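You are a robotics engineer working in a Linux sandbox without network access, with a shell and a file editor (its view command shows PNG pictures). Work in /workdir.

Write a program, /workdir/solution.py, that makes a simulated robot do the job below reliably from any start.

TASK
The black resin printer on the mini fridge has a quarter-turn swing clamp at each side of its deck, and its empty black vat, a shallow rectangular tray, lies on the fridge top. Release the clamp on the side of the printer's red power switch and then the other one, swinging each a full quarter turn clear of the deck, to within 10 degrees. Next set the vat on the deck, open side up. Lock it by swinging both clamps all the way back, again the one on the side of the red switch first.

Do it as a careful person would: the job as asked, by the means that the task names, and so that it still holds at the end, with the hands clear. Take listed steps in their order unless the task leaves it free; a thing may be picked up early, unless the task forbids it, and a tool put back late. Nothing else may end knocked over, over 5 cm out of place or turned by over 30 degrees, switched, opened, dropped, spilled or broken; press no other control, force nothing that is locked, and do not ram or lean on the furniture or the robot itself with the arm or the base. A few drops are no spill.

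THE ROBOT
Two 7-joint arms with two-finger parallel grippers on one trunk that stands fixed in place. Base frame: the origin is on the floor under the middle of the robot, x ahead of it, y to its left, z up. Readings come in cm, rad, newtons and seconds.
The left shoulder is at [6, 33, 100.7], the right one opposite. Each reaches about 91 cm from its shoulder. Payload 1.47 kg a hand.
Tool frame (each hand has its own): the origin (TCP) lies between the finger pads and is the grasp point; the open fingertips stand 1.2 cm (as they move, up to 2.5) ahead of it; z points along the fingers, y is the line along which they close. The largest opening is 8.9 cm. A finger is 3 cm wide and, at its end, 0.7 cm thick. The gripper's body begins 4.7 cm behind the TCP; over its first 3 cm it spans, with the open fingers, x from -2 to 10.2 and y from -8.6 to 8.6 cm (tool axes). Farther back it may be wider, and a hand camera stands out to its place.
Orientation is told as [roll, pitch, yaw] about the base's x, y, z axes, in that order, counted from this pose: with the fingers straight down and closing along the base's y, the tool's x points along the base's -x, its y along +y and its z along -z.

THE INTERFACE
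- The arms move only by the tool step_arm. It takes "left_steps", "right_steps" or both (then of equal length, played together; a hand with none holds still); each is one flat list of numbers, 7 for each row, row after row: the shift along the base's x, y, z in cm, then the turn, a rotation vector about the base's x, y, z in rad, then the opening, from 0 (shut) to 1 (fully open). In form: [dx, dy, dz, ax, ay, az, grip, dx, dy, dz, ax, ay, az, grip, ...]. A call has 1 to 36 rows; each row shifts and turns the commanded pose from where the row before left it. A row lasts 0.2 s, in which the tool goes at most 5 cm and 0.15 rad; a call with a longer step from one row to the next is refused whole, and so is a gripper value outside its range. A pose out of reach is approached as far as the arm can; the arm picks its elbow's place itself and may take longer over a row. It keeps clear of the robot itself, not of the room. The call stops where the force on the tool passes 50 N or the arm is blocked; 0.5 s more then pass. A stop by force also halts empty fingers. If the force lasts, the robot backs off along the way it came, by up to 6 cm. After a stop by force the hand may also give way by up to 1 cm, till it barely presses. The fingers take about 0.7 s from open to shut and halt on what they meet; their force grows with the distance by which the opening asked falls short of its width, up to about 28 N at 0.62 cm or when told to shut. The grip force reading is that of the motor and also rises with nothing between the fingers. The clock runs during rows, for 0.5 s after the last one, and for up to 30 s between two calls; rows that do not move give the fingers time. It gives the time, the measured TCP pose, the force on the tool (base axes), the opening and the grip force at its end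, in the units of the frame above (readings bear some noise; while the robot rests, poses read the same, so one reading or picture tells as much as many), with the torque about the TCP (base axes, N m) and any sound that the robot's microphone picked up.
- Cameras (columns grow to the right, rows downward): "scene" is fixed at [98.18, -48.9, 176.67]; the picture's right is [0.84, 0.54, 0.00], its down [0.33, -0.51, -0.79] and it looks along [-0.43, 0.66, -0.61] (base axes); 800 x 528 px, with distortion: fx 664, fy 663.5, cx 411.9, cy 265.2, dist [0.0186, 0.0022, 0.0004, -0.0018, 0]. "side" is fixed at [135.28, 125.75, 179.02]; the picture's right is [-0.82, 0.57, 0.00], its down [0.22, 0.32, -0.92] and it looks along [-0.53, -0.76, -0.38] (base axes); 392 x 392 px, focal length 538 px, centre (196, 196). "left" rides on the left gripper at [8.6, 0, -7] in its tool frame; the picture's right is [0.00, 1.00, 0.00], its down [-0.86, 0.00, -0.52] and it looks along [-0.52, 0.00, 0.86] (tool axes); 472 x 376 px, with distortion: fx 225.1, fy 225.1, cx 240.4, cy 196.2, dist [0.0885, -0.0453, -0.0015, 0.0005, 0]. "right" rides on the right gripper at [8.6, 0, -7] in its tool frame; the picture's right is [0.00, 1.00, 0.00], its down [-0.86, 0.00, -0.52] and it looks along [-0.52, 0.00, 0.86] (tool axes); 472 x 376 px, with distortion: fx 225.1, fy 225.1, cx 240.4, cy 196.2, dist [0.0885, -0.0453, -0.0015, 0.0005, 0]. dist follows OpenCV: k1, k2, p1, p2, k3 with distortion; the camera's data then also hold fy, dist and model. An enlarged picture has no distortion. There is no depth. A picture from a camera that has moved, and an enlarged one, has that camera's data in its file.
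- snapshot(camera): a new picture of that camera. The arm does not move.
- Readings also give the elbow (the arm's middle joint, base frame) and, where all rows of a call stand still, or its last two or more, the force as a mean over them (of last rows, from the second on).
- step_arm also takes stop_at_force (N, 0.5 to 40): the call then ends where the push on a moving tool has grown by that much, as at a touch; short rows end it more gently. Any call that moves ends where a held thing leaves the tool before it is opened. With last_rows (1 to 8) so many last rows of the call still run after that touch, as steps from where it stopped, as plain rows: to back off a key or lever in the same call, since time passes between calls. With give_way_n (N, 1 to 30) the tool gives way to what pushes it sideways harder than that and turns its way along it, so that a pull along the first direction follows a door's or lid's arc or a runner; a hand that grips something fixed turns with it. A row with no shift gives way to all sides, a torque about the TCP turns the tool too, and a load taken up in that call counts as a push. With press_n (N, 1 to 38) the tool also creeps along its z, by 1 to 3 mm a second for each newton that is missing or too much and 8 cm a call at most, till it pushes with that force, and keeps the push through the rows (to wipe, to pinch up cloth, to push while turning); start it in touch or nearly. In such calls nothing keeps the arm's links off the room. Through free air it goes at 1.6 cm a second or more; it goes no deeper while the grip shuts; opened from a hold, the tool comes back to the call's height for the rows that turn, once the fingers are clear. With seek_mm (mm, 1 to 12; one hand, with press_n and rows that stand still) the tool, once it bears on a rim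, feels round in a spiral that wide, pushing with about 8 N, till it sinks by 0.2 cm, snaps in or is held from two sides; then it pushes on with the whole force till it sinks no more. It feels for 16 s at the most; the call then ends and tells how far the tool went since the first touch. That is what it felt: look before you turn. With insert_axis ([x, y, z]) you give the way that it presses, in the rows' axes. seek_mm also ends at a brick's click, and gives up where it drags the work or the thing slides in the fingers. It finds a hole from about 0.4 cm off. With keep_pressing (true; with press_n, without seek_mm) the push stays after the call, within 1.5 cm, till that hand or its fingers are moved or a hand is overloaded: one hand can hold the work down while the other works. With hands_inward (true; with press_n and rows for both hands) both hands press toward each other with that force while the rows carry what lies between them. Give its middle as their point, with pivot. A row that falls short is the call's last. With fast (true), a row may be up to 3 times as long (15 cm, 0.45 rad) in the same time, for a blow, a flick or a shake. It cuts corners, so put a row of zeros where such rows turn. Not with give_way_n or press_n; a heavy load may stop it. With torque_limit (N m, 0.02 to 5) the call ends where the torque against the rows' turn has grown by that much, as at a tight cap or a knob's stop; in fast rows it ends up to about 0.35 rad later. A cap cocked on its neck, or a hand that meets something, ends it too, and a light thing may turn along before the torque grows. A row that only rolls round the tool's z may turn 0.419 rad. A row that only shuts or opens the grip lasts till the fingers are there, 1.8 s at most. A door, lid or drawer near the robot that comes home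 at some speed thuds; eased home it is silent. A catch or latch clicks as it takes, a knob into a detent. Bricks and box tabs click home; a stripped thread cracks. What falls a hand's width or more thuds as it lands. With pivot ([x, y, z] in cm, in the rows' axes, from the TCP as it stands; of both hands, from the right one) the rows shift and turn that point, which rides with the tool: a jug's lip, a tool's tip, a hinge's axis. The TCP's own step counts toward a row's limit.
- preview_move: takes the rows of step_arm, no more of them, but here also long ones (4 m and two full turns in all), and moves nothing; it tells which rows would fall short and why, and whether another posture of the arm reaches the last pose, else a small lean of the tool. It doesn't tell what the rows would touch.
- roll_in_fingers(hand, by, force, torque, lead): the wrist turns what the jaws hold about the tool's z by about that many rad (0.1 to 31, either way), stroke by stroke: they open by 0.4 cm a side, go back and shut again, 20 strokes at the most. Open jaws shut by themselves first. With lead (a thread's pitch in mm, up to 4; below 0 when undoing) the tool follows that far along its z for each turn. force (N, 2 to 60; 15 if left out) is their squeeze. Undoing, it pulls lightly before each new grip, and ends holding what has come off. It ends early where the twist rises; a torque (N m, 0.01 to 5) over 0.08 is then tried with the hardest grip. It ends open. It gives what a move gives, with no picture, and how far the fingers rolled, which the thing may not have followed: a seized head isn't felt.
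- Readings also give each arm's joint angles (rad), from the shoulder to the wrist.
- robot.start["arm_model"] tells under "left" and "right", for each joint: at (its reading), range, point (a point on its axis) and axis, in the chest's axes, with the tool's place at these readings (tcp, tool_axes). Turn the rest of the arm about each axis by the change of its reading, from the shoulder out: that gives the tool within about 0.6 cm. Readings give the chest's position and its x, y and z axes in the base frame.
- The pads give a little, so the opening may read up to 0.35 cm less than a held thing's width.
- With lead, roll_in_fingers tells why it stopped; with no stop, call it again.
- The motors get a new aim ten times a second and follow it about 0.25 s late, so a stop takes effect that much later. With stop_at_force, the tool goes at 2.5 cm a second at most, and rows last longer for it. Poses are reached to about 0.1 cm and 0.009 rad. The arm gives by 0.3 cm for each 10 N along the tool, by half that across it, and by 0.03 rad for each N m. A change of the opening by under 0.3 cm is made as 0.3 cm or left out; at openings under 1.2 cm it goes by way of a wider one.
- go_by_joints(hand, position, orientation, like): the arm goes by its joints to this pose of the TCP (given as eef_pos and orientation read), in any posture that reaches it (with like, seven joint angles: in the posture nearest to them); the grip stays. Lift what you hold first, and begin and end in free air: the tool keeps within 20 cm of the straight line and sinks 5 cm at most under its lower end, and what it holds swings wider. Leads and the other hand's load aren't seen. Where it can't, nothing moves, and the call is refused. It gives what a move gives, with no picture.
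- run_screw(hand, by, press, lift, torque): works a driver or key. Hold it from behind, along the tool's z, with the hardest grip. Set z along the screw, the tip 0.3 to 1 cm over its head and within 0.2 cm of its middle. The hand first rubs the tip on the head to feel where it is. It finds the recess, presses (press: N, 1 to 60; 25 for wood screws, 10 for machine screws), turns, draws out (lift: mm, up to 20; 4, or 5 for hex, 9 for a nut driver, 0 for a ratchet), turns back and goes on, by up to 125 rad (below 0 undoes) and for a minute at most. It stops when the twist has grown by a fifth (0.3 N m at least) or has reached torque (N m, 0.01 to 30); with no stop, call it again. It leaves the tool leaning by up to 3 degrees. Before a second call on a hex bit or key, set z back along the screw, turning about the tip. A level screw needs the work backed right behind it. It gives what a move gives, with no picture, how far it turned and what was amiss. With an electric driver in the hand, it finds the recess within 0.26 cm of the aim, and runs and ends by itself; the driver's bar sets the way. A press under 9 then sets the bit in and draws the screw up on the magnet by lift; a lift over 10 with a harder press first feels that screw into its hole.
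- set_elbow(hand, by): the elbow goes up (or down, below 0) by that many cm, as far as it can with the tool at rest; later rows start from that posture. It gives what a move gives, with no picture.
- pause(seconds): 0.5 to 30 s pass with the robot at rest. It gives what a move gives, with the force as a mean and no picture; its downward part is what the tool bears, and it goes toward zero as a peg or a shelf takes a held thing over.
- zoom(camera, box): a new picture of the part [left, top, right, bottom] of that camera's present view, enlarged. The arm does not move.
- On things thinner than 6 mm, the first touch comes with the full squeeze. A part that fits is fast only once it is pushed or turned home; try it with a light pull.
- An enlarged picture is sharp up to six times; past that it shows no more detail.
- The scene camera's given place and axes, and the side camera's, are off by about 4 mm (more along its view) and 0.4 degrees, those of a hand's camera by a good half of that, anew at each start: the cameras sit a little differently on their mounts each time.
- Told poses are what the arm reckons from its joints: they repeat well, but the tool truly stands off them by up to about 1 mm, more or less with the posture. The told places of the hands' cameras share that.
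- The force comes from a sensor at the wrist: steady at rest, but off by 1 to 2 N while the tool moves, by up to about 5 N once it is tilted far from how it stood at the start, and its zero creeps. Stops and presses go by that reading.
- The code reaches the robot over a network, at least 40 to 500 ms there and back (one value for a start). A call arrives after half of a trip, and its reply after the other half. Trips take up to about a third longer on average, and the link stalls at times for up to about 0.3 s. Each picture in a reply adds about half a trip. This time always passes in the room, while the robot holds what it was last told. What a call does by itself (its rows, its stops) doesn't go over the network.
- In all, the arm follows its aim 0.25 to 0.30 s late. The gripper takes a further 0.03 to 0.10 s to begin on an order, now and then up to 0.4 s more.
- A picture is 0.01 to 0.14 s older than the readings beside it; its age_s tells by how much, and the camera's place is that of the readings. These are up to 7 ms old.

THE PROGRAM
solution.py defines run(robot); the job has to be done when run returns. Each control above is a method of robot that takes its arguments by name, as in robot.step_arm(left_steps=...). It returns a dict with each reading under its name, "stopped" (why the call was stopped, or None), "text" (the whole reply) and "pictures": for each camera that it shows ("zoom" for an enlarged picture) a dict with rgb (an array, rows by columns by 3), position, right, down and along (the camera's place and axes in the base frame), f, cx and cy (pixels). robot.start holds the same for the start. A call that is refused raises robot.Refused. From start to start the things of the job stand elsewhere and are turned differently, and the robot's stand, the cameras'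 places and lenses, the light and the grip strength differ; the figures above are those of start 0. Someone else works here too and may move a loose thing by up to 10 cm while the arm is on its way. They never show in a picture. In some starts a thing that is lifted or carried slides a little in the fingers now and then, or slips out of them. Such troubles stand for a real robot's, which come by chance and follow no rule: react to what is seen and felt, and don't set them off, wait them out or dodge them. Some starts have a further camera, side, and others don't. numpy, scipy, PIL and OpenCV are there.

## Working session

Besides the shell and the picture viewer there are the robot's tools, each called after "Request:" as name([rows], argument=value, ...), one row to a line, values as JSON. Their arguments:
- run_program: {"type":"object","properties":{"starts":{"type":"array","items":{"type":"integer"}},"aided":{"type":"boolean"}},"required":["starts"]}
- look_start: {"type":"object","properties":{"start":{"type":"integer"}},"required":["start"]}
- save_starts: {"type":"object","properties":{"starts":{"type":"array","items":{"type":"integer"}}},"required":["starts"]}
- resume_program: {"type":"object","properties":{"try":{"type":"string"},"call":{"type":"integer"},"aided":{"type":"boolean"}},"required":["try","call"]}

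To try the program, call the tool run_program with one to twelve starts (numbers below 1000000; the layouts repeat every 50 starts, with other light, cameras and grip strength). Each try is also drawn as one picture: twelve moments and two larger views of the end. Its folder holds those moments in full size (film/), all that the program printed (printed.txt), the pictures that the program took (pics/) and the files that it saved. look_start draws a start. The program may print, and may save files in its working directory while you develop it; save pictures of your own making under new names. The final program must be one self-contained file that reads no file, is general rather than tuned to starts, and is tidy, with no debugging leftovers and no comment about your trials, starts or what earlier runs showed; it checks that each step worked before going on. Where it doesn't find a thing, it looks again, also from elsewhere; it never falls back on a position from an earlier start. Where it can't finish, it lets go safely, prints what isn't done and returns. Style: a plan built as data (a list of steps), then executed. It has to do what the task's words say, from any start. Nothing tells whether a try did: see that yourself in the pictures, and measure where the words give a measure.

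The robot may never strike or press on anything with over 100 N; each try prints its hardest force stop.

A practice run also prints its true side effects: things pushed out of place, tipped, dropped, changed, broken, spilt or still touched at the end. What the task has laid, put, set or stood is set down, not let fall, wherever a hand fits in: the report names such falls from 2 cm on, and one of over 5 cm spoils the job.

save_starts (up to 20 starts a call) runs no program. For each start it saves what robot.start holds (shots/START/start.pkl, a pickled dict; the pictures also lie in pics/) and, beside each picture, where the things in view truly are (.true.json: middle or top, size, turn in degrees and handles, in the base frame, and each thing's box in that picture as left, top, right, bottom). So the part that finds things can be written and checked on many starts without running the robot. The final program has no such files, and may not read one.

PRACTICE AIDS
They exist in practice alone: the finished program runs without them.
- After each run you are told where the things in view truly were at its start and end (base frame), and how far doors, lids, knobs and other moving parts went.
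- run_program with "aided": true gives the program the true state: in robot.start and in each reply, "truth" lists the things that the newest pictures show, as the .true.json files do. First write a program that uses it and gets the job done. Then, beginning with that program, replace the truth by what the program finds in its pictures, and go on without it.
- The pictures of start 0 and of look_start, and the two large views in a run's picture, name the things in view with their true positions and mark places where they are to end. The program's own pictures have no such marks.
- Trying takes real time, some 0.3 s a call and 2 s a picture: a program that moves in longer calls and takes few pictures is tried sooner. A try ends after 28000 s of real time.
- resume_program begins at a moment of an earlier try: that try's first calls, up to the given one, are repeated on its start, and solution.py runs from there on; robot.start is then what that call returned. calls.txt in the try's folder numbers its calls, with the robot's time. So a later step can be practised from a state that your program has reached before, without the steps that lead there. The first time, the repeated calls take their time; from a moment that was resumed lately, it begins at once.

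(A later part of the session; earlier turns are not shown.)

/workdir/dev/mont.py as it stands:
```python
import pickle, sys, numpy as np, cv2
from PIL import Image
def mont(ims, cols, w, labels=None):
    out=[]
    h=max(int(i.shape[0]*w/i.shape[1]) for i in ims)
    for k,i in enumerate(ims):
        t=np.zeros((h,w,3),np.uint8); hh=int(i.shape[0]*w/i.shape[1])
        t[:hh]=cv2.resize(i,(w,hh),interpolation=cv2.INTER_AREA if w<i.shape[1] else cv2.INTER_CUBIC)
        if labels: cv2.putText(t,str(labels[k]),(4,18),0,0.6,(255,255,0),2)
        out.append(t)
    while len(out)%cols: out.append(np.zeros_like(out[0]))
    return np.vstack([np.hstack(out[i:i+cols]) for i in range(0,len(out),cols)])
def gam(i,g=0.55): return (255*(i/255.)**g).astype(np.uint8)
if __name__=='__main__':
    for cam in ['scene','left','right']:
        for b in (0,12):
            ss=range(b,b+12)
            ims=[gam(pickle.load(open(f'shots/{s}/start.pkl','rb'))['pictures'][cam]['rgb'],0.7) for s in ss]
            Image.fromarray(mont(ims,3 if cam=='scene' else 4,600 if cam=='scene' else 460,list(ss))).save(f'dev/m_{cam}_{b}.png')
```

View /workdir/dev/m_scene_0.png

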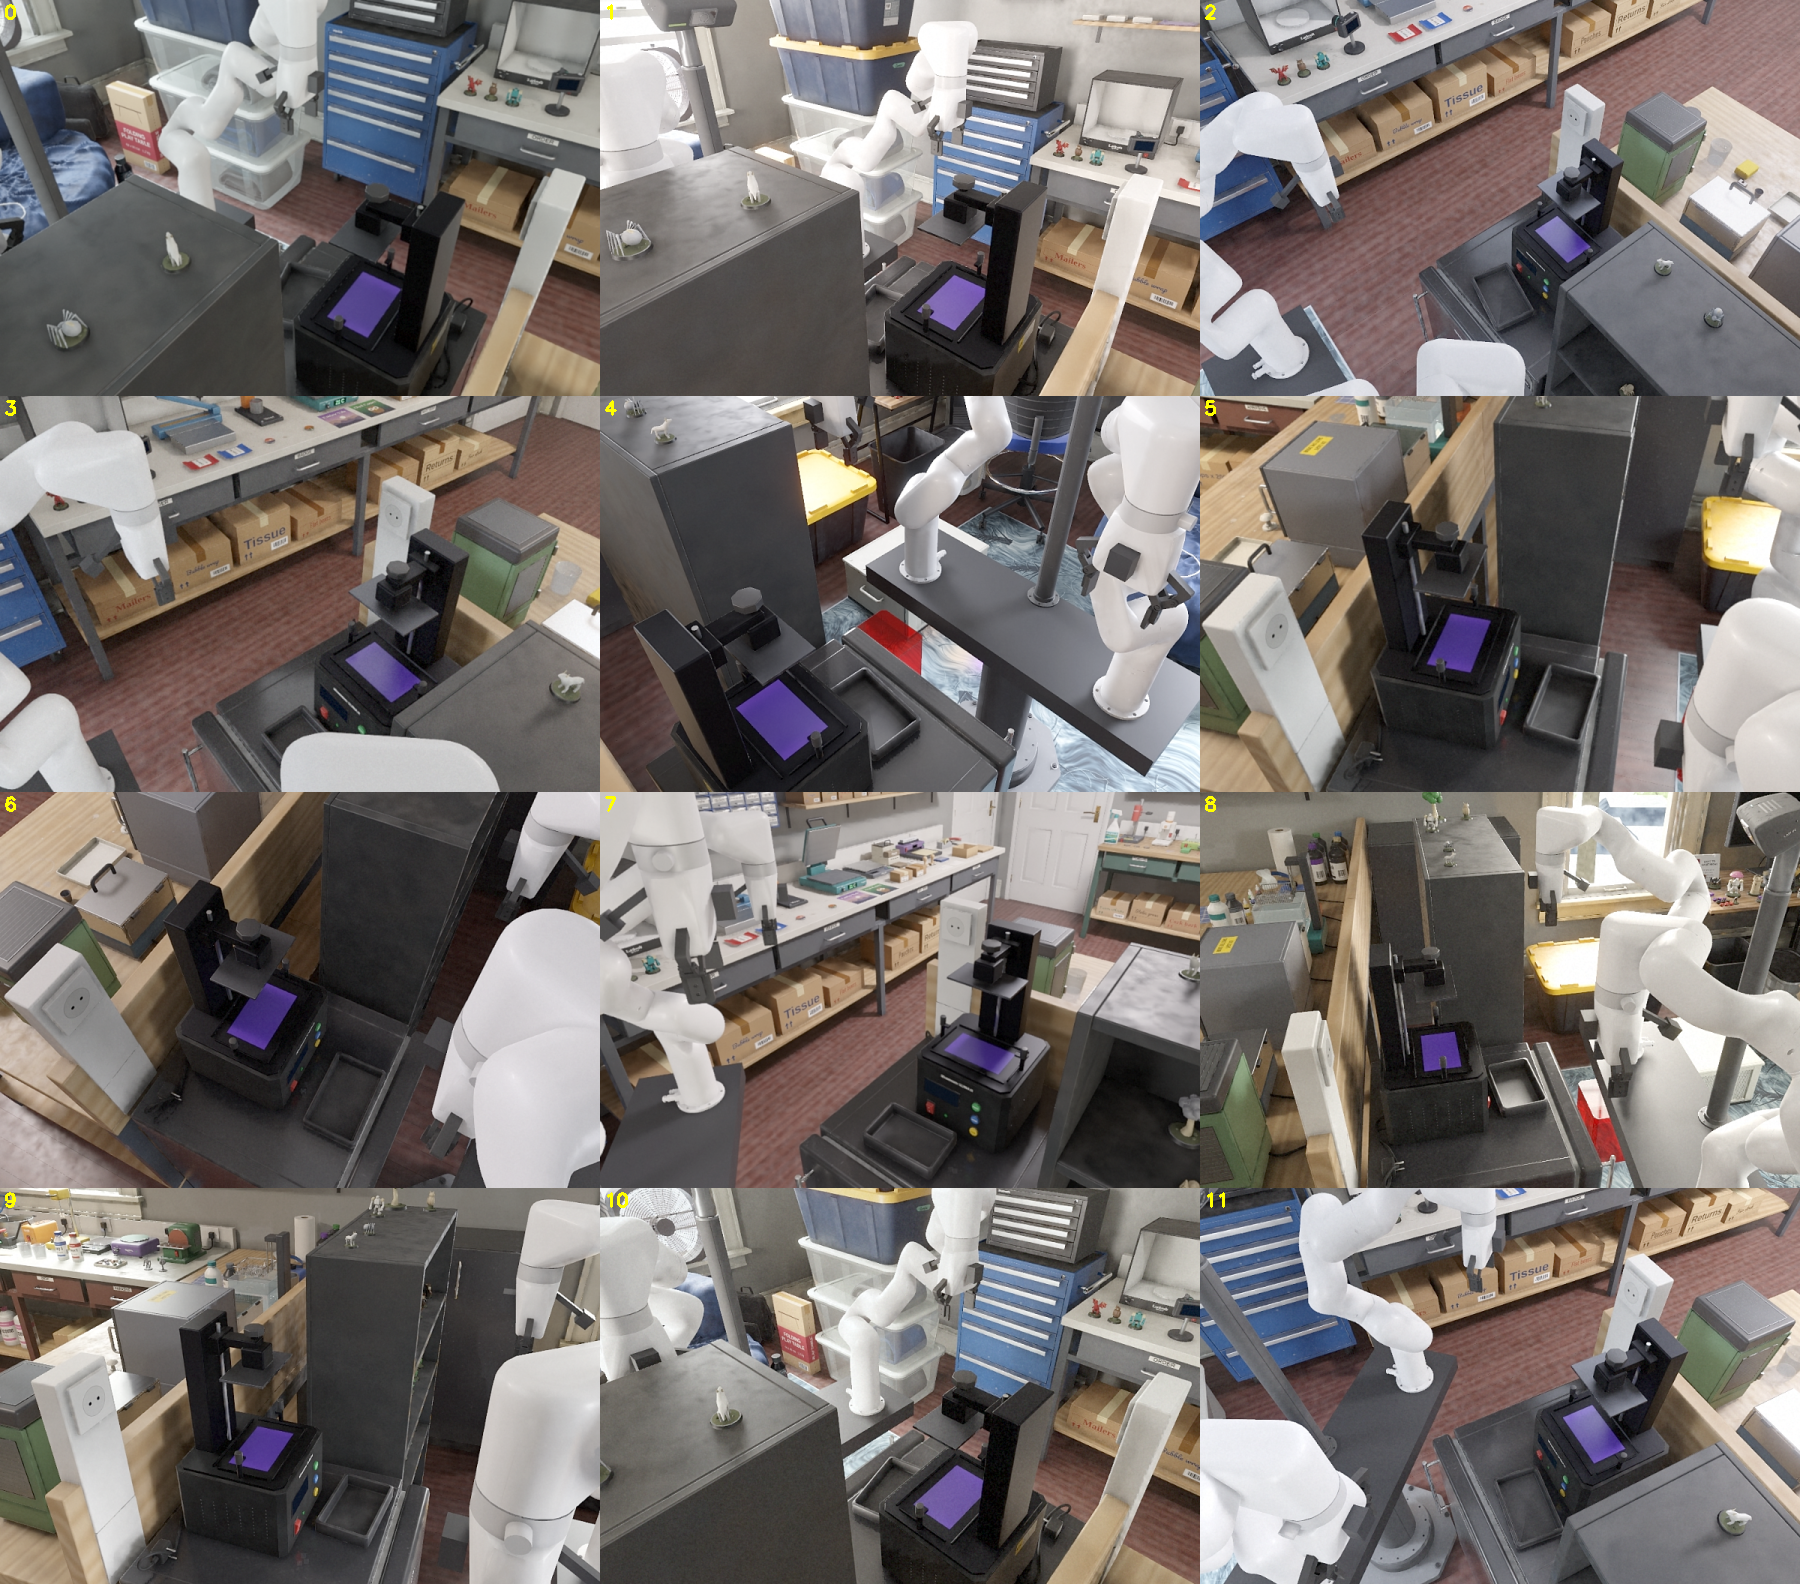

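View /workdir/dev/m_scene_12.png

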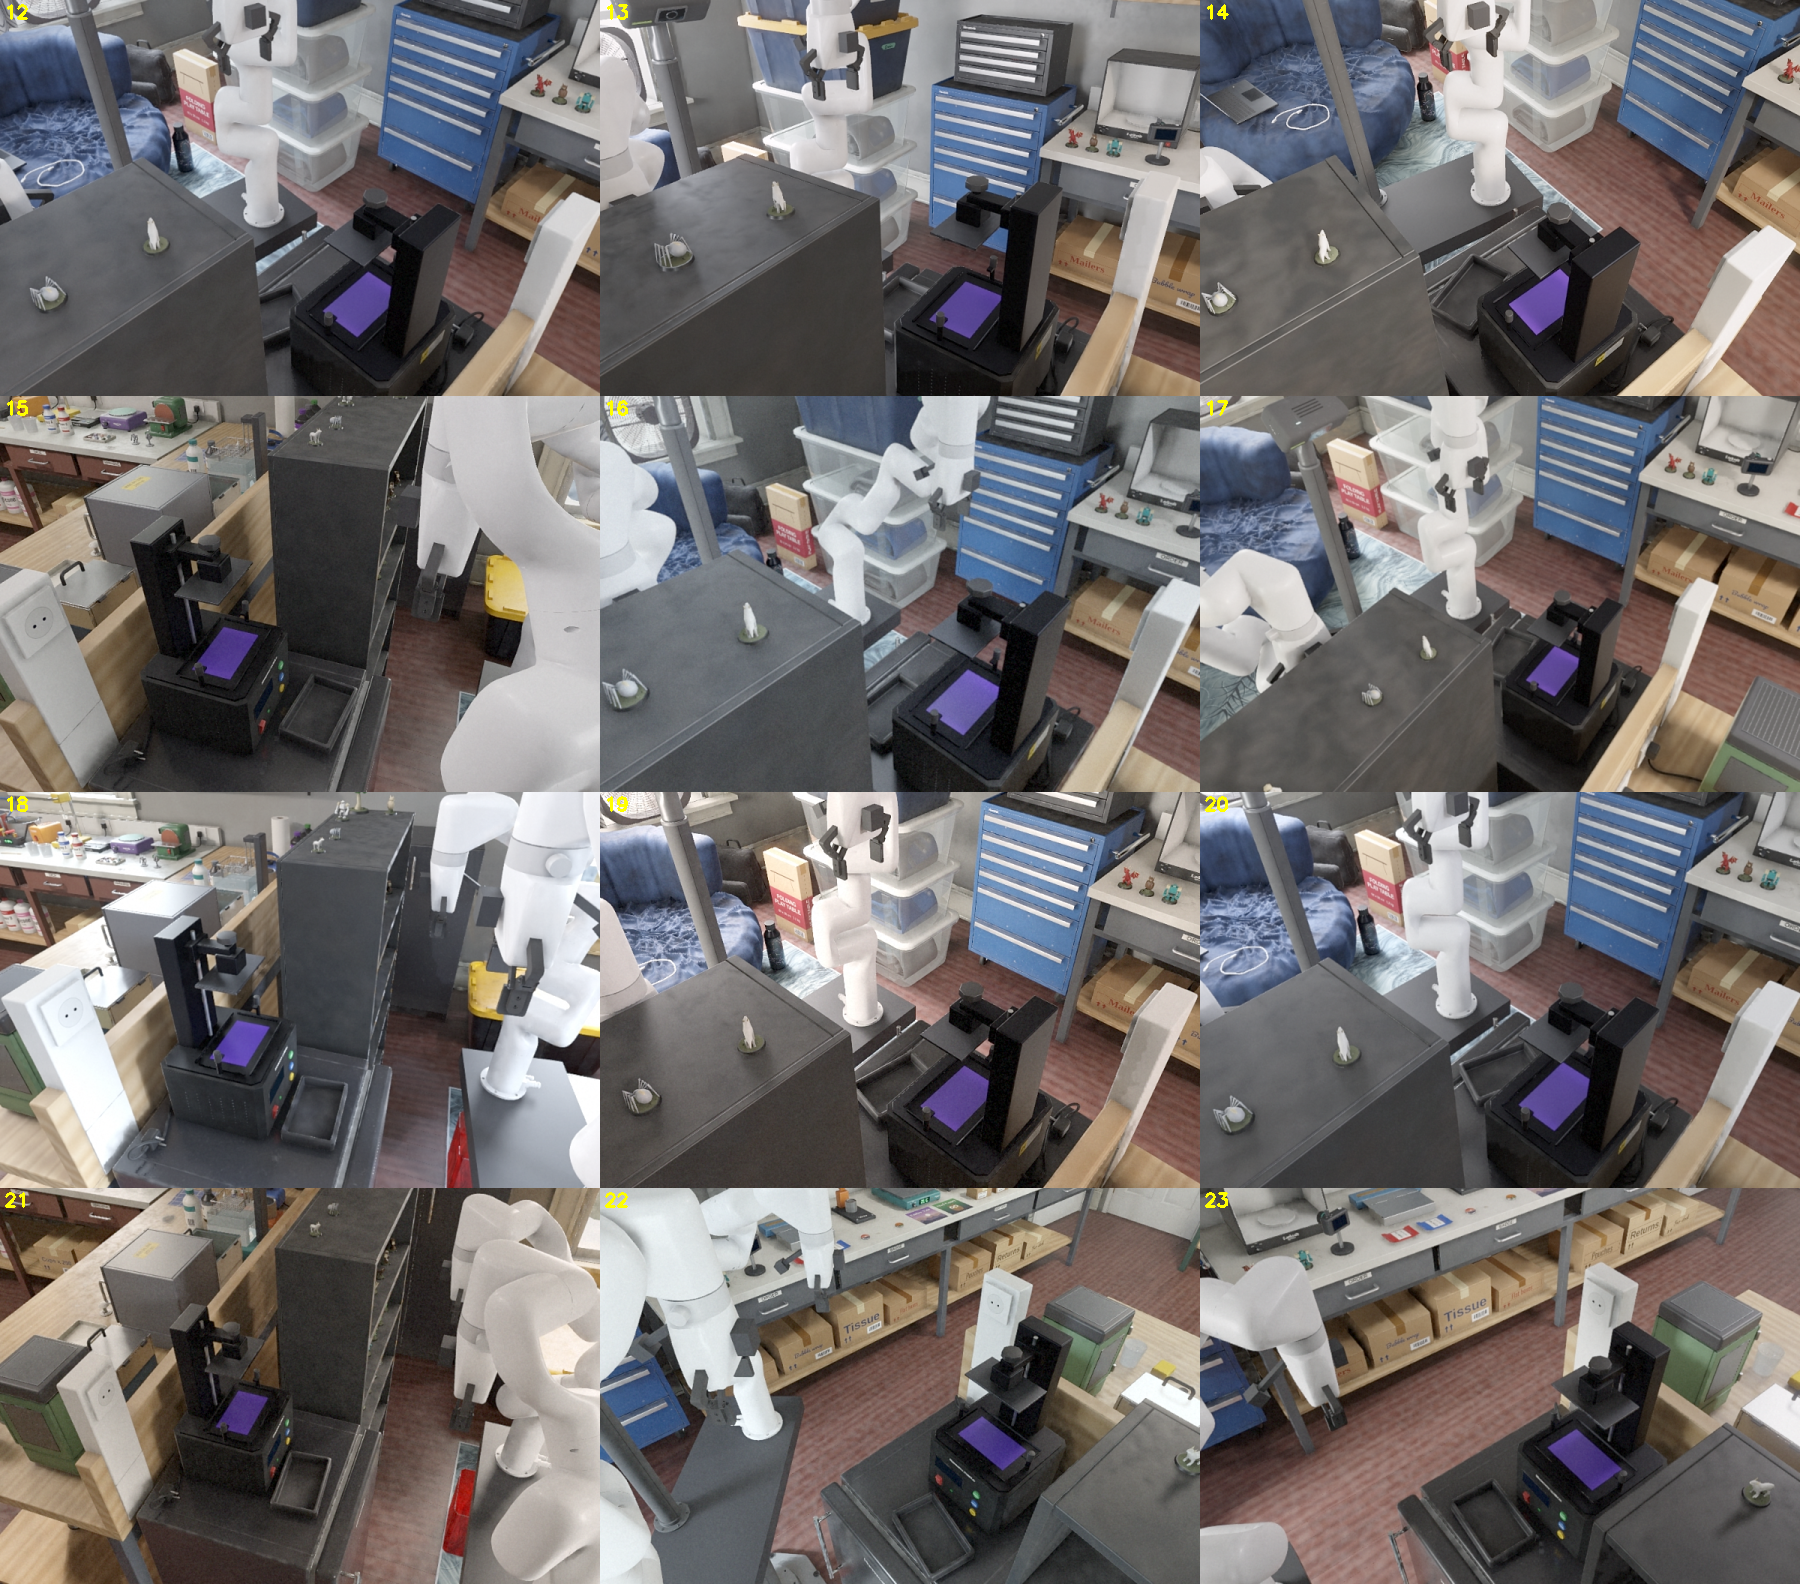

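```bash
cd /workdir; cat > solution.py <<'E'
import numpy as np
def proj(p, P):
    d=np.array(P,float)-p['position']
    z=d@p['along']
    return np.array([p['cx']+p['f']*(d@p['right'])/z, p['cy']+p['f']*(d@p['down'])/z]), z
def run(robot):
    T={t['name']:t for t in robot.start['truth']}
    print(robot.start['truth'])
    for cam in ['scene','side']:
        p=robot.start['pictures'][cam]
        for name,key,r in [('resin printer deck','top',22),('left vat clamp','pivot',6),('right vat clamp','pivot',6),('resin vat','centre',12)]:
            c,z=proj(p,T[name][key]); h=r*p['f']/z
            H,W=p['rgb'].shape[:2]
            box=[max(0,c[0]-h),max(0,c[1]-h),min(W,c[0]+h),min(H,c[1]+h)]
            o=robot.zoom(camera=cam,box=[int(b) for b in box])
            print(cam,name,box,o['pictures']['zoom']['rgb'].shape,o['pictures']['zoom']['f'], o['clock'] if 'clock' in o else None)
    print(o['text'])
E
```

```text
(no output)
```

Request:
run_program(starts=[7], aided=true)

```text
start 7: the program ran to its end; ended at 1 s after 8 calls; force stops 0; side effects: none; picture: runs/003_start7/film.png
truly, at the start (base frame, cm): left vat clamp middle [68.3, 1.4, 110.8], turned to 0.0 degrees (shut 0.0, open 90.0); right vat clamp middle [79.9, -13.4, 110.8], turned to 0.0 degrees (shut 0.0, open 90.0); resin vat middle [57.0, -11.9, 91.5], turned -48.0 degrees; resin printer deck top [74.1, -6.0, 106.6], turned -52.0 degrees
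truly, at the end (base frame, cm): left vat clamp middle [68.3, 1.4, 110.8], turned to 0.0 degrees (shut 0.0, open 90.0); right vat clamp middle [79.9, -13.4, 110.8], turned to 0.0 degrees (shut 0.0, open 90.0); resin vat middle [57.0, -11.9, 91.5], turned -48.0 degrees; resin printer deck top [74.1, -6.0, 106.6], turned -52.0 degrees
truly, parts that move: left vat clamp turns from 0 (shut) to 90 (open) degrees: 0 at the start, 0 to 0 on the way, 0 at the end; right vat clamp turns from 0 (shut) to 90 (open) degrees: 0 at the start, 0 to 0 on the way, 0 at the end
[{'name': 'left vat clamp', 'centre': [68.3, 1.4, 110.8], 'handles': [[68.1, 1.5, 111.4]], 'moves': 'turns', 'axis': [0.0, 0.0, -1.0], 'pivot': [68.1, 1.5, 110.0], 'now': 0.0, 'shut_open': [0.0, 90.0]}, {'name': 'right vat clamp', 'centre': [79.9, -13.4, 110.8], 'handles': [[80.1, -13.5, 111.4]], 'moves': 'turns', 'axis': [0.0, 0.0, 1.0], 'pivot': [80.1, -13.5, 110.0], 'now': 0.0, 'shut_open': [0.0, 90.0]}, {'name': 'resin vat', 'centre': [57.0, -11.9, 91.5], 'size': [17.2, 11.4, 3.0], 'yaw': -48.0, 'tilt': 0, 'foot_top_z': [90.0, 93.0]}, {'name': 'resin printer deck', 'top': [74.1, -6.0, 106.6], 'size': [17.0, 11.6], 'yaw': -52.0}]
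scene resin printer deck [np.float64(370.4237332632045), np.float64(216.9701162116462), np.float64(637.9705358722083), np.float64(484.51691882064995)] (525, 800, 3) 1137.6 None
scene left vat clamp [np.float64(420.49639194237625), np.float64(278.50979802114193), np.float64(491.06085268674394), np.float64(349.0742587655096)] (525, 800, 3) 4286.1 None
scene right vat clamp [np.float64(522.3382954571549), np.float64(317.39698393771266), np.float64(600.7746823327458), np.float64(395.83337081330353)] (525, 800, 3) 3904.2 None
scene resin vat [np.float64(338.98057035608724), np.float64(389.4419209201825), np.float64(486.71659410420955), 528] (525, 800, 3) 2202.6 None
side resin printer deck [np.float64(175.18261224306514), np.float64(166.78126715746367), np.float64(313.5018696917708), np.float64(305.1005246061693)] (392, 392, 3) 1518.7 None
side left vat clamp [np.float64(199.80867759865993), np.float64(201.17616605418277), np.float64(236.7759012179493), np.float64(238.14338967347214)] (392, 392, 3) 5705.2 None
side right vat clamp [np.float64(253.06852013736923), np.float64(213.58706175145664), np.float64(292.1577925952723), np.float64(252.6763342093597)] (392, 392, 3) 5412.7 None
side resin vat [np.float64(161.0054021525659), np.float64(257.04543708935154), np.float64(238.6910582174888), np.float64(334.73109315427445)] (392, 392, 3) 2741.5 None
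5.09 times; it has an f, cx and cy of its own
```

```bash
cd /workdir; ls -R runs/003_start7; cat runs/003_start7/calls.txt; cat runs/003_start7/pics/001*.json; cat > dev/show.py <<'E'
import sys, glob, numpy as np
sys.path.insert(0,'/workdir/dev')
from mont import *
# usage: show.py out cols width gamma files...
out,cols,w,g=sys.argv[1],int(sys.argv[2]),int(sys.argv[3]),float(sys.argv[4])
fs=sys.argv[5:]
ims=[gam(np.array(Image.open(f).convert('RGB')),g) for f in fs]
Image.fromarray(mont(ims,cols,w,[f.split('/')[-1][:-4] for f in fs])).save(out)
E
python3 dev/show.py dev/a.png 2 800 0.55 runs/003_start7/pics/00[1-4]*.png
```

```text
runs/003_start7:
calls.txt
film
film.png
pics
printed.txt
solution.py

runs/003_start7/film:
00_0s.png
01_0s.png
02_0s.png
03_0s.png
04_0s.png
05_0s.png
06_1s.png
07_1s.png
08_1s.png
09_1s.png
10_1s.png
11_1s.png

runs/003_start7/pics:
000_left.json
000_left.png
000_right.json
000_right.png
000_scene.json
000_scene.png
000_side.json
000_side.png
001_zoom.json
001_zoom.png
002_zoom.json
002_zoom.png
003_zoom.json
003_zoom.png
004_zoom.json
004_zoom.png
005_zoom.json
005_zoom.png
006_zoom.json
006_zoom.png
007_zoom.json
007_zoom.png
008_zoom.json
008_zoom.png
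1 0.1 s zoom
2 0.3 s zoom
3 0.5 s zoom
4 0.6 s zoom
5 0.8 s zoom
6 1.0 s zoom
7 1.1 s zoom
8 1.3 s zoom
{"position": [40.12, -75.17, 166.52], "right": [0.9668, -0.2555, 0.0], "down": [-0.1279, -0.4838, -0.8658], "along": [0.2212, 0.837, -0.5005], "f": 1137.6, "cx": 220.4, "cy": 96.5, "age_s": 0.113}
```

View /workdir/dev/a.png

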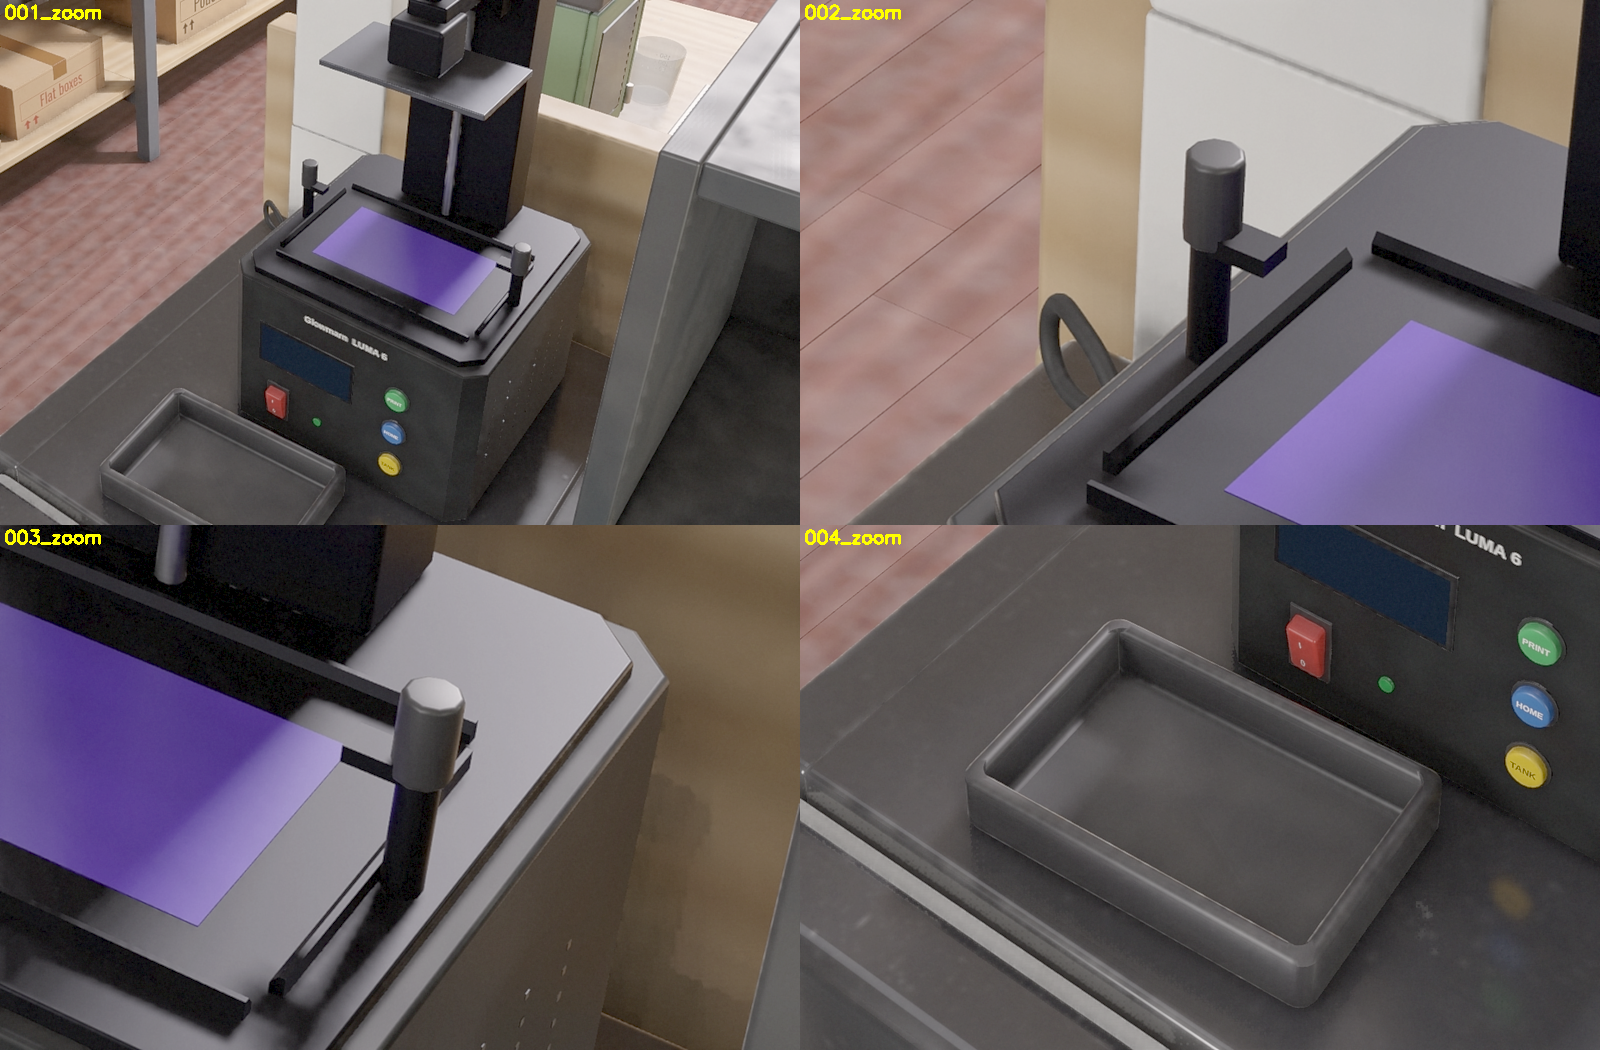

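```bash
cd /workdir; cat > dev/tab2.py <<'E'
import pickle, json, glob, numpy as np
for s in range(30):
    T=[]
    for f in glob.glob(f'shots/{s}/pics/*.true.json'):
        T=json.load(open(f))['things']; break
    D={t['name']:t for t in T}
    c=np.array(D['resin printer deck']['top']); a=np.array(D['left vat clamp']['pivot'])-D['right vat clamp']['pivot']
    v=a/np.linalg.norm(a); u=np.cross(v,[0,0,1]); R=np.array([u,v,[0,0,1]])
    L=lambda p: np.round(R@(np.array(p)-c),1)
    yaw=np.degrees(np.arctan2(u[1],u[0]))
    print(s,'yaw %.1f'%yaw,'vat',L(D['resin vat']['centre']),'%.0f'%((D['resin vat']['yaw']-yaw)%180-90),'robot',L([0,0,0])[:2],[(t['name'][:4],L(t['centre']).tolist()) for t in T if 'figure' in t['name'] and t['centre'][2]>139], [(t['name'],L(t['centre']).tolist()) for t in T if 'figure' not in t['name'] and 'vat' not in t['name'] and 'deck' not in t['name']])
E
python3 dev/tab2.py
cat > solution.py <<'E'
import numpy as np
from scipy.spatial.transform import Rotation as Rot
R0=np.diag([-1.,1,-1])
def proj(p, P):
    d=np.array(P,float)-p['position']
    z=d@p['along']
    return np.array([p['cx']+p['f']*(d@p['right'])/z, p['cy']+p['f']*(d@p['down'])/z]), z
def pose(o,h): return np.array(o[h+'_eef_pos']), Rot.from_euler('xyz',o[h+'_orientation']).as_matrix()@R0
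def move(robot,o,h,p,R,g,**k):
    p0,Ra=pose(o,h); d=np.array(p)-p0; w=Rot.from_matrix(R@Ra.T).as_rotvec()
    n=int(max(1,np.ceil(np.linalg.norm(d)/4),np.ceil(np.linalg.norm(w)/0.14)))
    o=robot.step_arm(**{h+'_steps':[float(x) for x in list(d/n)+list(w/n)+[g]]*n},**k)
    print(o['text'],list(o['pictures'])); return o
def ori(r,p,y): return Rot.from_euler('xyz',[r,p,y],degrees=True).as_matrix()@R0
def run(robot):
    o=robot.start
    # left hand on show for the right camera
    o=move(robot,o,'left',[30,15,125],ori(0,0,0),1)
    o=move(robot,o,'right',[25,-22,135],ori(0,0,0),1)
    o=move(robot,o,'right',[25,-22,135],ori(0,-59,90),1)
    robot.zoom(camera='right',box=[86,40,386,280])
    o=move(robot,o,'left',[30,15,125],ori(0,0,90),1)
    robot.zoom(camera='right',box=[86,40,386,280])
    o=move(robot,o,'left',[30,15,125],ori(0,0,90),0.12)
    robot.pause(seconds=0.5)
    robot.zoom(camera='right',box=[86,40,386,280])
    o=move(robot,o,'left',[30,15,125],ori(0,0,0),0.12)
    robot.zoom(camera='right',box=[86,40,386,280])
    print(robot.preview_move(left_steps=[50,-10,-15,0,0,0,1])['text'])
    print(robot.preview_move(left_steps=[20,-10,-15,0,0,0,1]))
E
```

```text
0 yaw -1.5 vat [-18.4   5.3 -15.1] 16 robot [-74.4  -8.8] [('spid', [-8.6, -44.0, 33.6]), ('wolf', [-7.7, -32.1, 34.1])] [('resin printer power switch', [-9.4, 6.0, -12.5]), ('resin printer plate knob', [0.2, 0.0, 25.0]), ('resin printer build plate', [1.8, -0.1, 20.5])]
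1 yaw 0.0 vat [-19.8  -0.3 -15.1] 10 robot [-66.4  -0.6] [('wolf', [-7.8, -32.0, 34.1]), ('spid', [-8.8, -44.0, 33.6])] []
2 yaw -0.6 vat [-17.8   3.3 -15.1] -12 robot [-78.1   0.7] [('wolf', [-7.8, -32.0, 34.1]), ('spid', [-8.8, -44.0, 33.6])] []
3 yaw 2.4 vat [-16.7   2.7 -15.1] 1 robot [-63.5   0.1] [('wolf', [-7.7, -32.1, 34.1]), ('spid', [-8.7, -44.1, 33.6])] []
4 yaw 0.6 vat [-17.    0.7 -15.1] -4 robot [-75.2  -2.8] [('spid', [-8.9, -44.0, 33.6]), ('wolf', [-7.8, -32.0, 34.1])] []
5 yaw -2.4 vat [-20.   -1.7 -15.1] -6 robot [-69.3  -4. ] [('wolf', [-7.9, -32.1, 34.1]), ('spid', [-8.9, -44.0, 33.6])] [('resin printer plate knob', [0.2, 0.0, 25.0])]
6 yaw 4.5 vat [-19.6   2.5 -15.1] 1 robot [-64.3   1.2] [('wolf', [-7.7, -32.1, 34.1]), ('spid', [-8.8, -44.0, 33.6])] [('resin printer plate knob', [0.2, -0.0, 25.0])]
7 yaw 38.7 vat [-17.    6.1 -15.1] 3 robot [-54.1  51. ] [] []
8 yaw 6.0 vat [-17.8  -1.2 -15.1] 5 robot [-62.8   3.1] [('wolf', [-7.8, -32.1, 34.1]), ('spid', [-8.7, -44.0, 33.6])] []
9 yaw 2.4 vat [-18.2  -5.6 -15.1] -5 robot [-76.5   8.3] [('wolf', [-7.9, -32.0, 34.1]), ('spid', [-8.9, -44.0, 33.6])] []
10 yaw 3.6 vat [-18.4   3.4 -15.1] 12 robot [-72.    5.8] [('wolf', [-7.9, -32.1, 34.1]), ('spid', [-9.0, -44.0, 33.6])] []
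11 yaw 41.8 vat [-17.7  -3.1 -15.1] -7 robot [-53.4  39.7] [] [('resin printer build plate', [1.8, 0.0, 20.5]), ('resin printer plate knob', [0.2, 0.1, 25.0]), ('resin printer plug', [12.7, 18.0, -15.1])]
12 yaw 6.3 vat [-19.   -6.9 -15.1] -20 robot [-69.1  -4.5] [('spid', [-9.0, -44.0, 33.6]), ('wolf', [-7.9, -31.9, 34.1])] []
13 yaw 3.3 vat [-21.2   7.1 -15.1] -0 robot [-68.7  -1.5] [('spid', [-8.8, -44.0, 33.6]), ('wolf', [-7.8, -32.0, 34.1])] []
14 yaw 6.6 vat [-18.9  -5.6 -15.1] 20 robot [-65.1  -5.6] [('spid', [-8.7, -44.1, 33.6]), ('wolf', [-7.7, -32.0, 34.1])] []
15 yaw 6.3 vat [-18.7  -3.5 -15.1] -6 robot [-66.6  -2.9] [('spid', [-8.9, -44.0, 33.6]), ('wolf', [-7.8, -31.9, 34.1])] []
16 yaw -1.2 vat [-17.6  -1.2 -15.1] -2 robot [-69.3  -3.6] [('spid', [-8.8, -44.0, 33.6]), ('wolf', [-7.8, -32.0, 34.1])] []
17 yaw 5.1 vat [-19.2   7.3 -15.1] 11 robot [-62.6  -4.7] [('spid', [-8.8, -44.0, 33.6]), ('wolf', [-7.8, -32.0, 34.1])] []
18 yaw -5.1 vat [-17.3   0.9 -15.1] 3 robot [-71.8  -6.6] [('spid', [-8.7, -44.0, 33.6]), ('wolf', [-7.8, -32.0, 34.1])] []
19 yaw -0.9 vat [-19.3   3.  -15.1] -10 robot [-62.9  -5.6] [('spid', [-8.7, -44.0, 33.6]), ('wolf', [-7.8, -32.0, 34.1])] []
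20 yaw 3.6 vat [-19.4   6.1 -15.1] -23 robot [-65.5  -5.8] [('spid', [-8.9, -43.9, 33.6]), ('wolf', [-7.8, -32.0, 34.1])] []
21 yaw 0.3 vat [-16.8   4.8 -15.1] 5 robot [-76.2  -3. ] [('spid', [-8.6, -44.1, 33.6]), ('wolf', [-7.7, -32.1, 34.1])] []
22 yaw 40.6 vat [-19.1  -2.  -15.1] -12 robot [-54.4  46.8] [] []
23 yaw 0.6 vat [-17.8   7.3 -15.1] -5 robot [-71.   -4.6] [('wolf', [-7.8, -32.0, 34.1])] []
24 yaw 42.5 vat [-18.2  -2.2 -15.1] 2 robot [-51.7  42.2] [] [('resin printer build plate', [1.7, -0.1, 20.5]), ('resin printer plate knob', [0.1, 0.0, 25.0]), ('resin printer plug', [12.6, 17.9, -15.1]), ('resin printer cord', [13.7, 14.4, -14.8]), ('resin printer', [2.1, -0.0, 4.6]), ('resin printer power switch', [-9.4, 6.0, -12.5])]
25 yaw 3.0 vat [-19.6  -7.1 -15.1] -4 robot [-66.7  -0.1] [('wolf', [-7.9, -32.0, 34.1]), ('spid', [-8.9, -44.0, 33.6])] []
26 yaw 0.3 vat [-19.3  -2.5 -15.1] -10 robot [-75.5   0.9] [('wolf', [-7.8, -32.0, 34.1]), ('spid', [-8.8, -44.0, 33.6])] []
27 yaw 3.0 vat [-18.5  -4.8 -15.1] -1 robot [-66.6  -2. ] [('spid', [-8.7, -44.0, 33.6]), ('wolf', [-7.8, -32.0, 34.1])] [('resin printer plate knob', [0.2, -0.0, 25.0])]
28 yaw 1.8 vat [-19.7  -5.8 -15.1] 16 robot [-78.5   3.3] [] []
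29 yaw -4.2 vat [-19.9   7.7 -15.1] 3 robot [-64.6  -5.5] [('wolf', [-8.0, -32.0, 34.1]), ('spid', [-9.0, -44.0, 33.6])] []
```

Request:
run_program(starts=[2], aided=true)

```text
start 2: the program ran to its end; ended at 16 s after 13 calls; force stops 0; side effects: none; picture: runs/004_start2/film.png
truly, at the start (base frame, cm): left vat clamp middle [78.2, 7.9, 110.8], turned to 0.0 degrees (shut 0.0, open 90.0); right vat clamp middle [78.0, -10.9, 110.8], turned to 0.0 degrees (shut 0.0, open 90.0); resin vat middle [60.3, 2.0, 91.5], turned -103.0 degrees; resin printer deck top [78.1, -1.5, 106.6], turned -91.0 degrees; spider figure middle [57.9, -41.3, 116.2], turned -91.0 degrees; wolf figure middle [57.8, -49.8, 116.7], turned -65.0 degrees; golem figure middle [57.9, -41.3, 94.0], turned -91.0 degrees; wolf figure middle [70.0, -33.4, 140.7], turned -121.0 degrees; spider figure middle [68.8, -45.4, 140.2], turned -81.0 degrees; dragon figure middle [57.8, -49.8, 94.5], turned -91.0 degrees
truly, at the end (base frame, cm): left vat clamp middle [78.2, 7.9, 110.8], turned to 0.0 degrees (shut 0.0, open 90.0); right vat clamp middle [78.0, -10.9, 110.8], turned to 0.0 degrees (shut 0.0, open 90.0); resin vat middle [60.3, 2.0, 91.5], turned -103.0 degrees; resin printer deck top [78.1, -1.5, 106.6], turned -91.0 degrees; spider figure middle [57.9, -41.3, 116.2], turned -91.0 degrees
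truly, parts that move: left vat clamp turns from 0 (shut) to 90 (open) degrees: 0 at the start, 0 to 0 on the way, 0 at the end; right vat clamp turns from 0 (shut) to 90 (open) degrees: 0 at the start, 0 to 0 on the way, 0 at the end
0.4]
left_ft_torque: [0.0, 0.01, -0.01]
left_gripper_width: 1.08
left_grasp_force: 0.1
left_joint angles: [0.939, -0.41, -0.183, 1.587, -0.08, 1.957, -0.826]
left_elbow: [2.72, 39.19, 129.61]
right_eef_pos: [24.99, -22.07, 134.98]
right_orientation: [0.003, -1.031, 1.567]
right_wrist_force: [0.1, 0.1, -0.3]
right_ft_torque: [0.04, 0.02, -0.01]
right_gripper_width: 8.89
right_grasp_force: 0.1
right_joint angles: [-0.658, -0.642, -0.03, 1.824, 1.166, 2.347, 1.604]
right_elbow: [-4.61, -24.98, 127.29]
left joints allow a turn about the tool's z of: [3.491, -4.189]
chest position: [-0.02, 0.02, 100.69]
chest axes: [[1.0, 0.0, 0.0], [0.0, 1.0, 0.0], [0.0, 0.0, 1.0]] []
clock: 15.6
left_eef_pos: [30.01, 14.91, 125.02]
left_orientation: [-0.004, 0.002, -0.003]
left_wrist_force: [-0.3, 0.1, 0.4]
left_ft_torque: [-0.02, -0.04, 0.0]
left_gripper_width: 1.08
left_grasp_force: 0.0
left_joint angles: [1.295, -0.45, -0.393, 1.58, -0.178, 1.974, -2.276]
left_elbow: [5.69, 41.6, 129.2]
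right_eef_pos: [25.0, -22.06, 134.98]
right_orientation: [0.003, -1.031, 1.567]
right_wrist_force: [-0.2, -0.1, -0.2]
right_ft_torque: [0.04, 0.0, -0.04]
right_gripper_width: 8.89
right_grasp_force: 0.0
right_joint angles: [-0.658, -0.642, -0.03, 1.824, 1.166, 2.347, 1.604]
right_elbow: [-4.61, -24.98, 127.29]
left joints allow a turn about the tool's z of: [1.92, -5.76]
chest position: [-0.01, 0.02, 100.69]
chest axes: [[1.0, 0.0, -0.0001], [0.0, 1.0, 0.0], [0.0001, 0.0, 1.0]] []
left hand would fall short: row 1 (row 1: the arm is stretched; short by 21.8 cm and 0.0 rad; no clear posture reaches the last pose from here)
{'stopped': None, 'text': 'every row is in reach', 'every row is in reach': '', 'truth': [{'name': 'left vat clamp', 'centre': [78.2, 7.9, 110.8], 'handles': [[78.2, 8.1, 111.4]], 'moves': 'turns', 'axis': [0.0, 0.0, -1.0], 'pivot': [78.2, 8.1, 110.0], 'now': 0.0, 'shut_open': [0.0, 90.0]}, {'name': 'right vat clamp', 'centre': [78.0, -10.9, 110.8], 'handles': [[78.0, -11.1, 111.4]], 'moves': 'turns', 'axis': [0.0, 0.0, 1.0], 'pivot': [78.0, -11.1, 110.0], 'now': 0.0, 'shut_open': [0.0, 90.0]}, {'name': 'resin vat', 'centre': [60.3, 2.0, 91.5], 'size': [17.2, 11.4, 3.0], 'yaw': -103.0, 'tilt': 0, 'foot_top_z': [90.0, 93.0]}, {'name': 'resin printer deck', 'top': [78.1, -1.5, 106.6], 'size': [17.0, 11.6], 'yaw': -91.0}, {'name': 'spider figure', 'centre': [57.9, -41.3, 116.2], 'size': [3.2, 3.2, 2.4], 'yaw': -91.0, 'tilt': 0, 'foot_top_z': [115.0, 117.4]}], 'pictures': {}}
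```

```bash
cd /workdir; ls runs/004_start2/pics; python3 dev/show.py dev/a.png 2 700 0.8 runs/004_start2/pics/*zoom.png; cat runs/004_start2/pics/*zoom.json; grep -E "clock|eef_pos|orientation" runs/004_start2/printed.txt | head -16
```

```text
000_left.json
000_left.png
000_right.json
000_right.png
000_scene.json
000_scene.png
000_side.json
000_side.png
005_zoom.json
005_zoom.png
007_zoom.json
007_zoom.png
011_zoom.json
011_zoom.png
013_zoom.json
013_zoom.png
{"position": [24.98, -32.52, 131.09], "right": [-1.0, -0.0032, 0.0006], "down": [0.0007, -0.0055, 1.0], "along": [-0.0031, 1.0, 0.0055], "f": 361.7, "cx": 242.7, "cy": 242.8, "age_s": 0.032}{"position": [24.96, -32.51, 131.13], "right": [-1.0, -0.0018, 0.0011], "down": [0.0011, -0.0042, 1.0], "along": [-0.0018, 1.0, 0.0042], "f": 361.7, "cx": 242.7, "cy": 242.8, "age_s": 0.032}{"position": [24.96, -32.51, 131.13], "right": [-1.0, -0.0017, 0.0011], "down": [0.0011, -0.0042, 1.0], "along": [-0.0017, 1.0, 0.0042], "f": 361.7, "cx": 242.7, "cy": 242.8, "age_s": 0.029}{"position": [24.95, -32.51, 131.13], "right": [-1.0, -0.0017, 0.001], "down": [0.001, -0.0042, 1.0], "along": [-0.0017, 1.0, 0.0042], "f": 361.7, "cx": 242.7, "cy": 242.8, "age_s": 0.028}clock: 1.6
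left_eef_pos: [30.01, 14.98, 125.05]
left_orientation: [0.003, 0.0, 0.002]
right_eef_pos: [32.71, -33.01, 122.93]
right_orientation: [0.0, 0.0, 0.0]
clock: 3.4
left_eef_pos: [29.98, 15.04, 125.04]
left_orientation: [0.002, 0.001, 0.002]
right_eef_pos: [24.96, -21.94, 135.0]
right_orientation: [-0.002, 0.0, 0.0]
clock: 6.7
left_eef_pos: [29.99, 15.03, 125.04]
left_orientation: [0.002, 0.001, 0.002]
right_eef_pos: [24.95, -22.04, 134.95]
right_orientation: [0.0, -1.03, 1.573]
clock: 9.8
```

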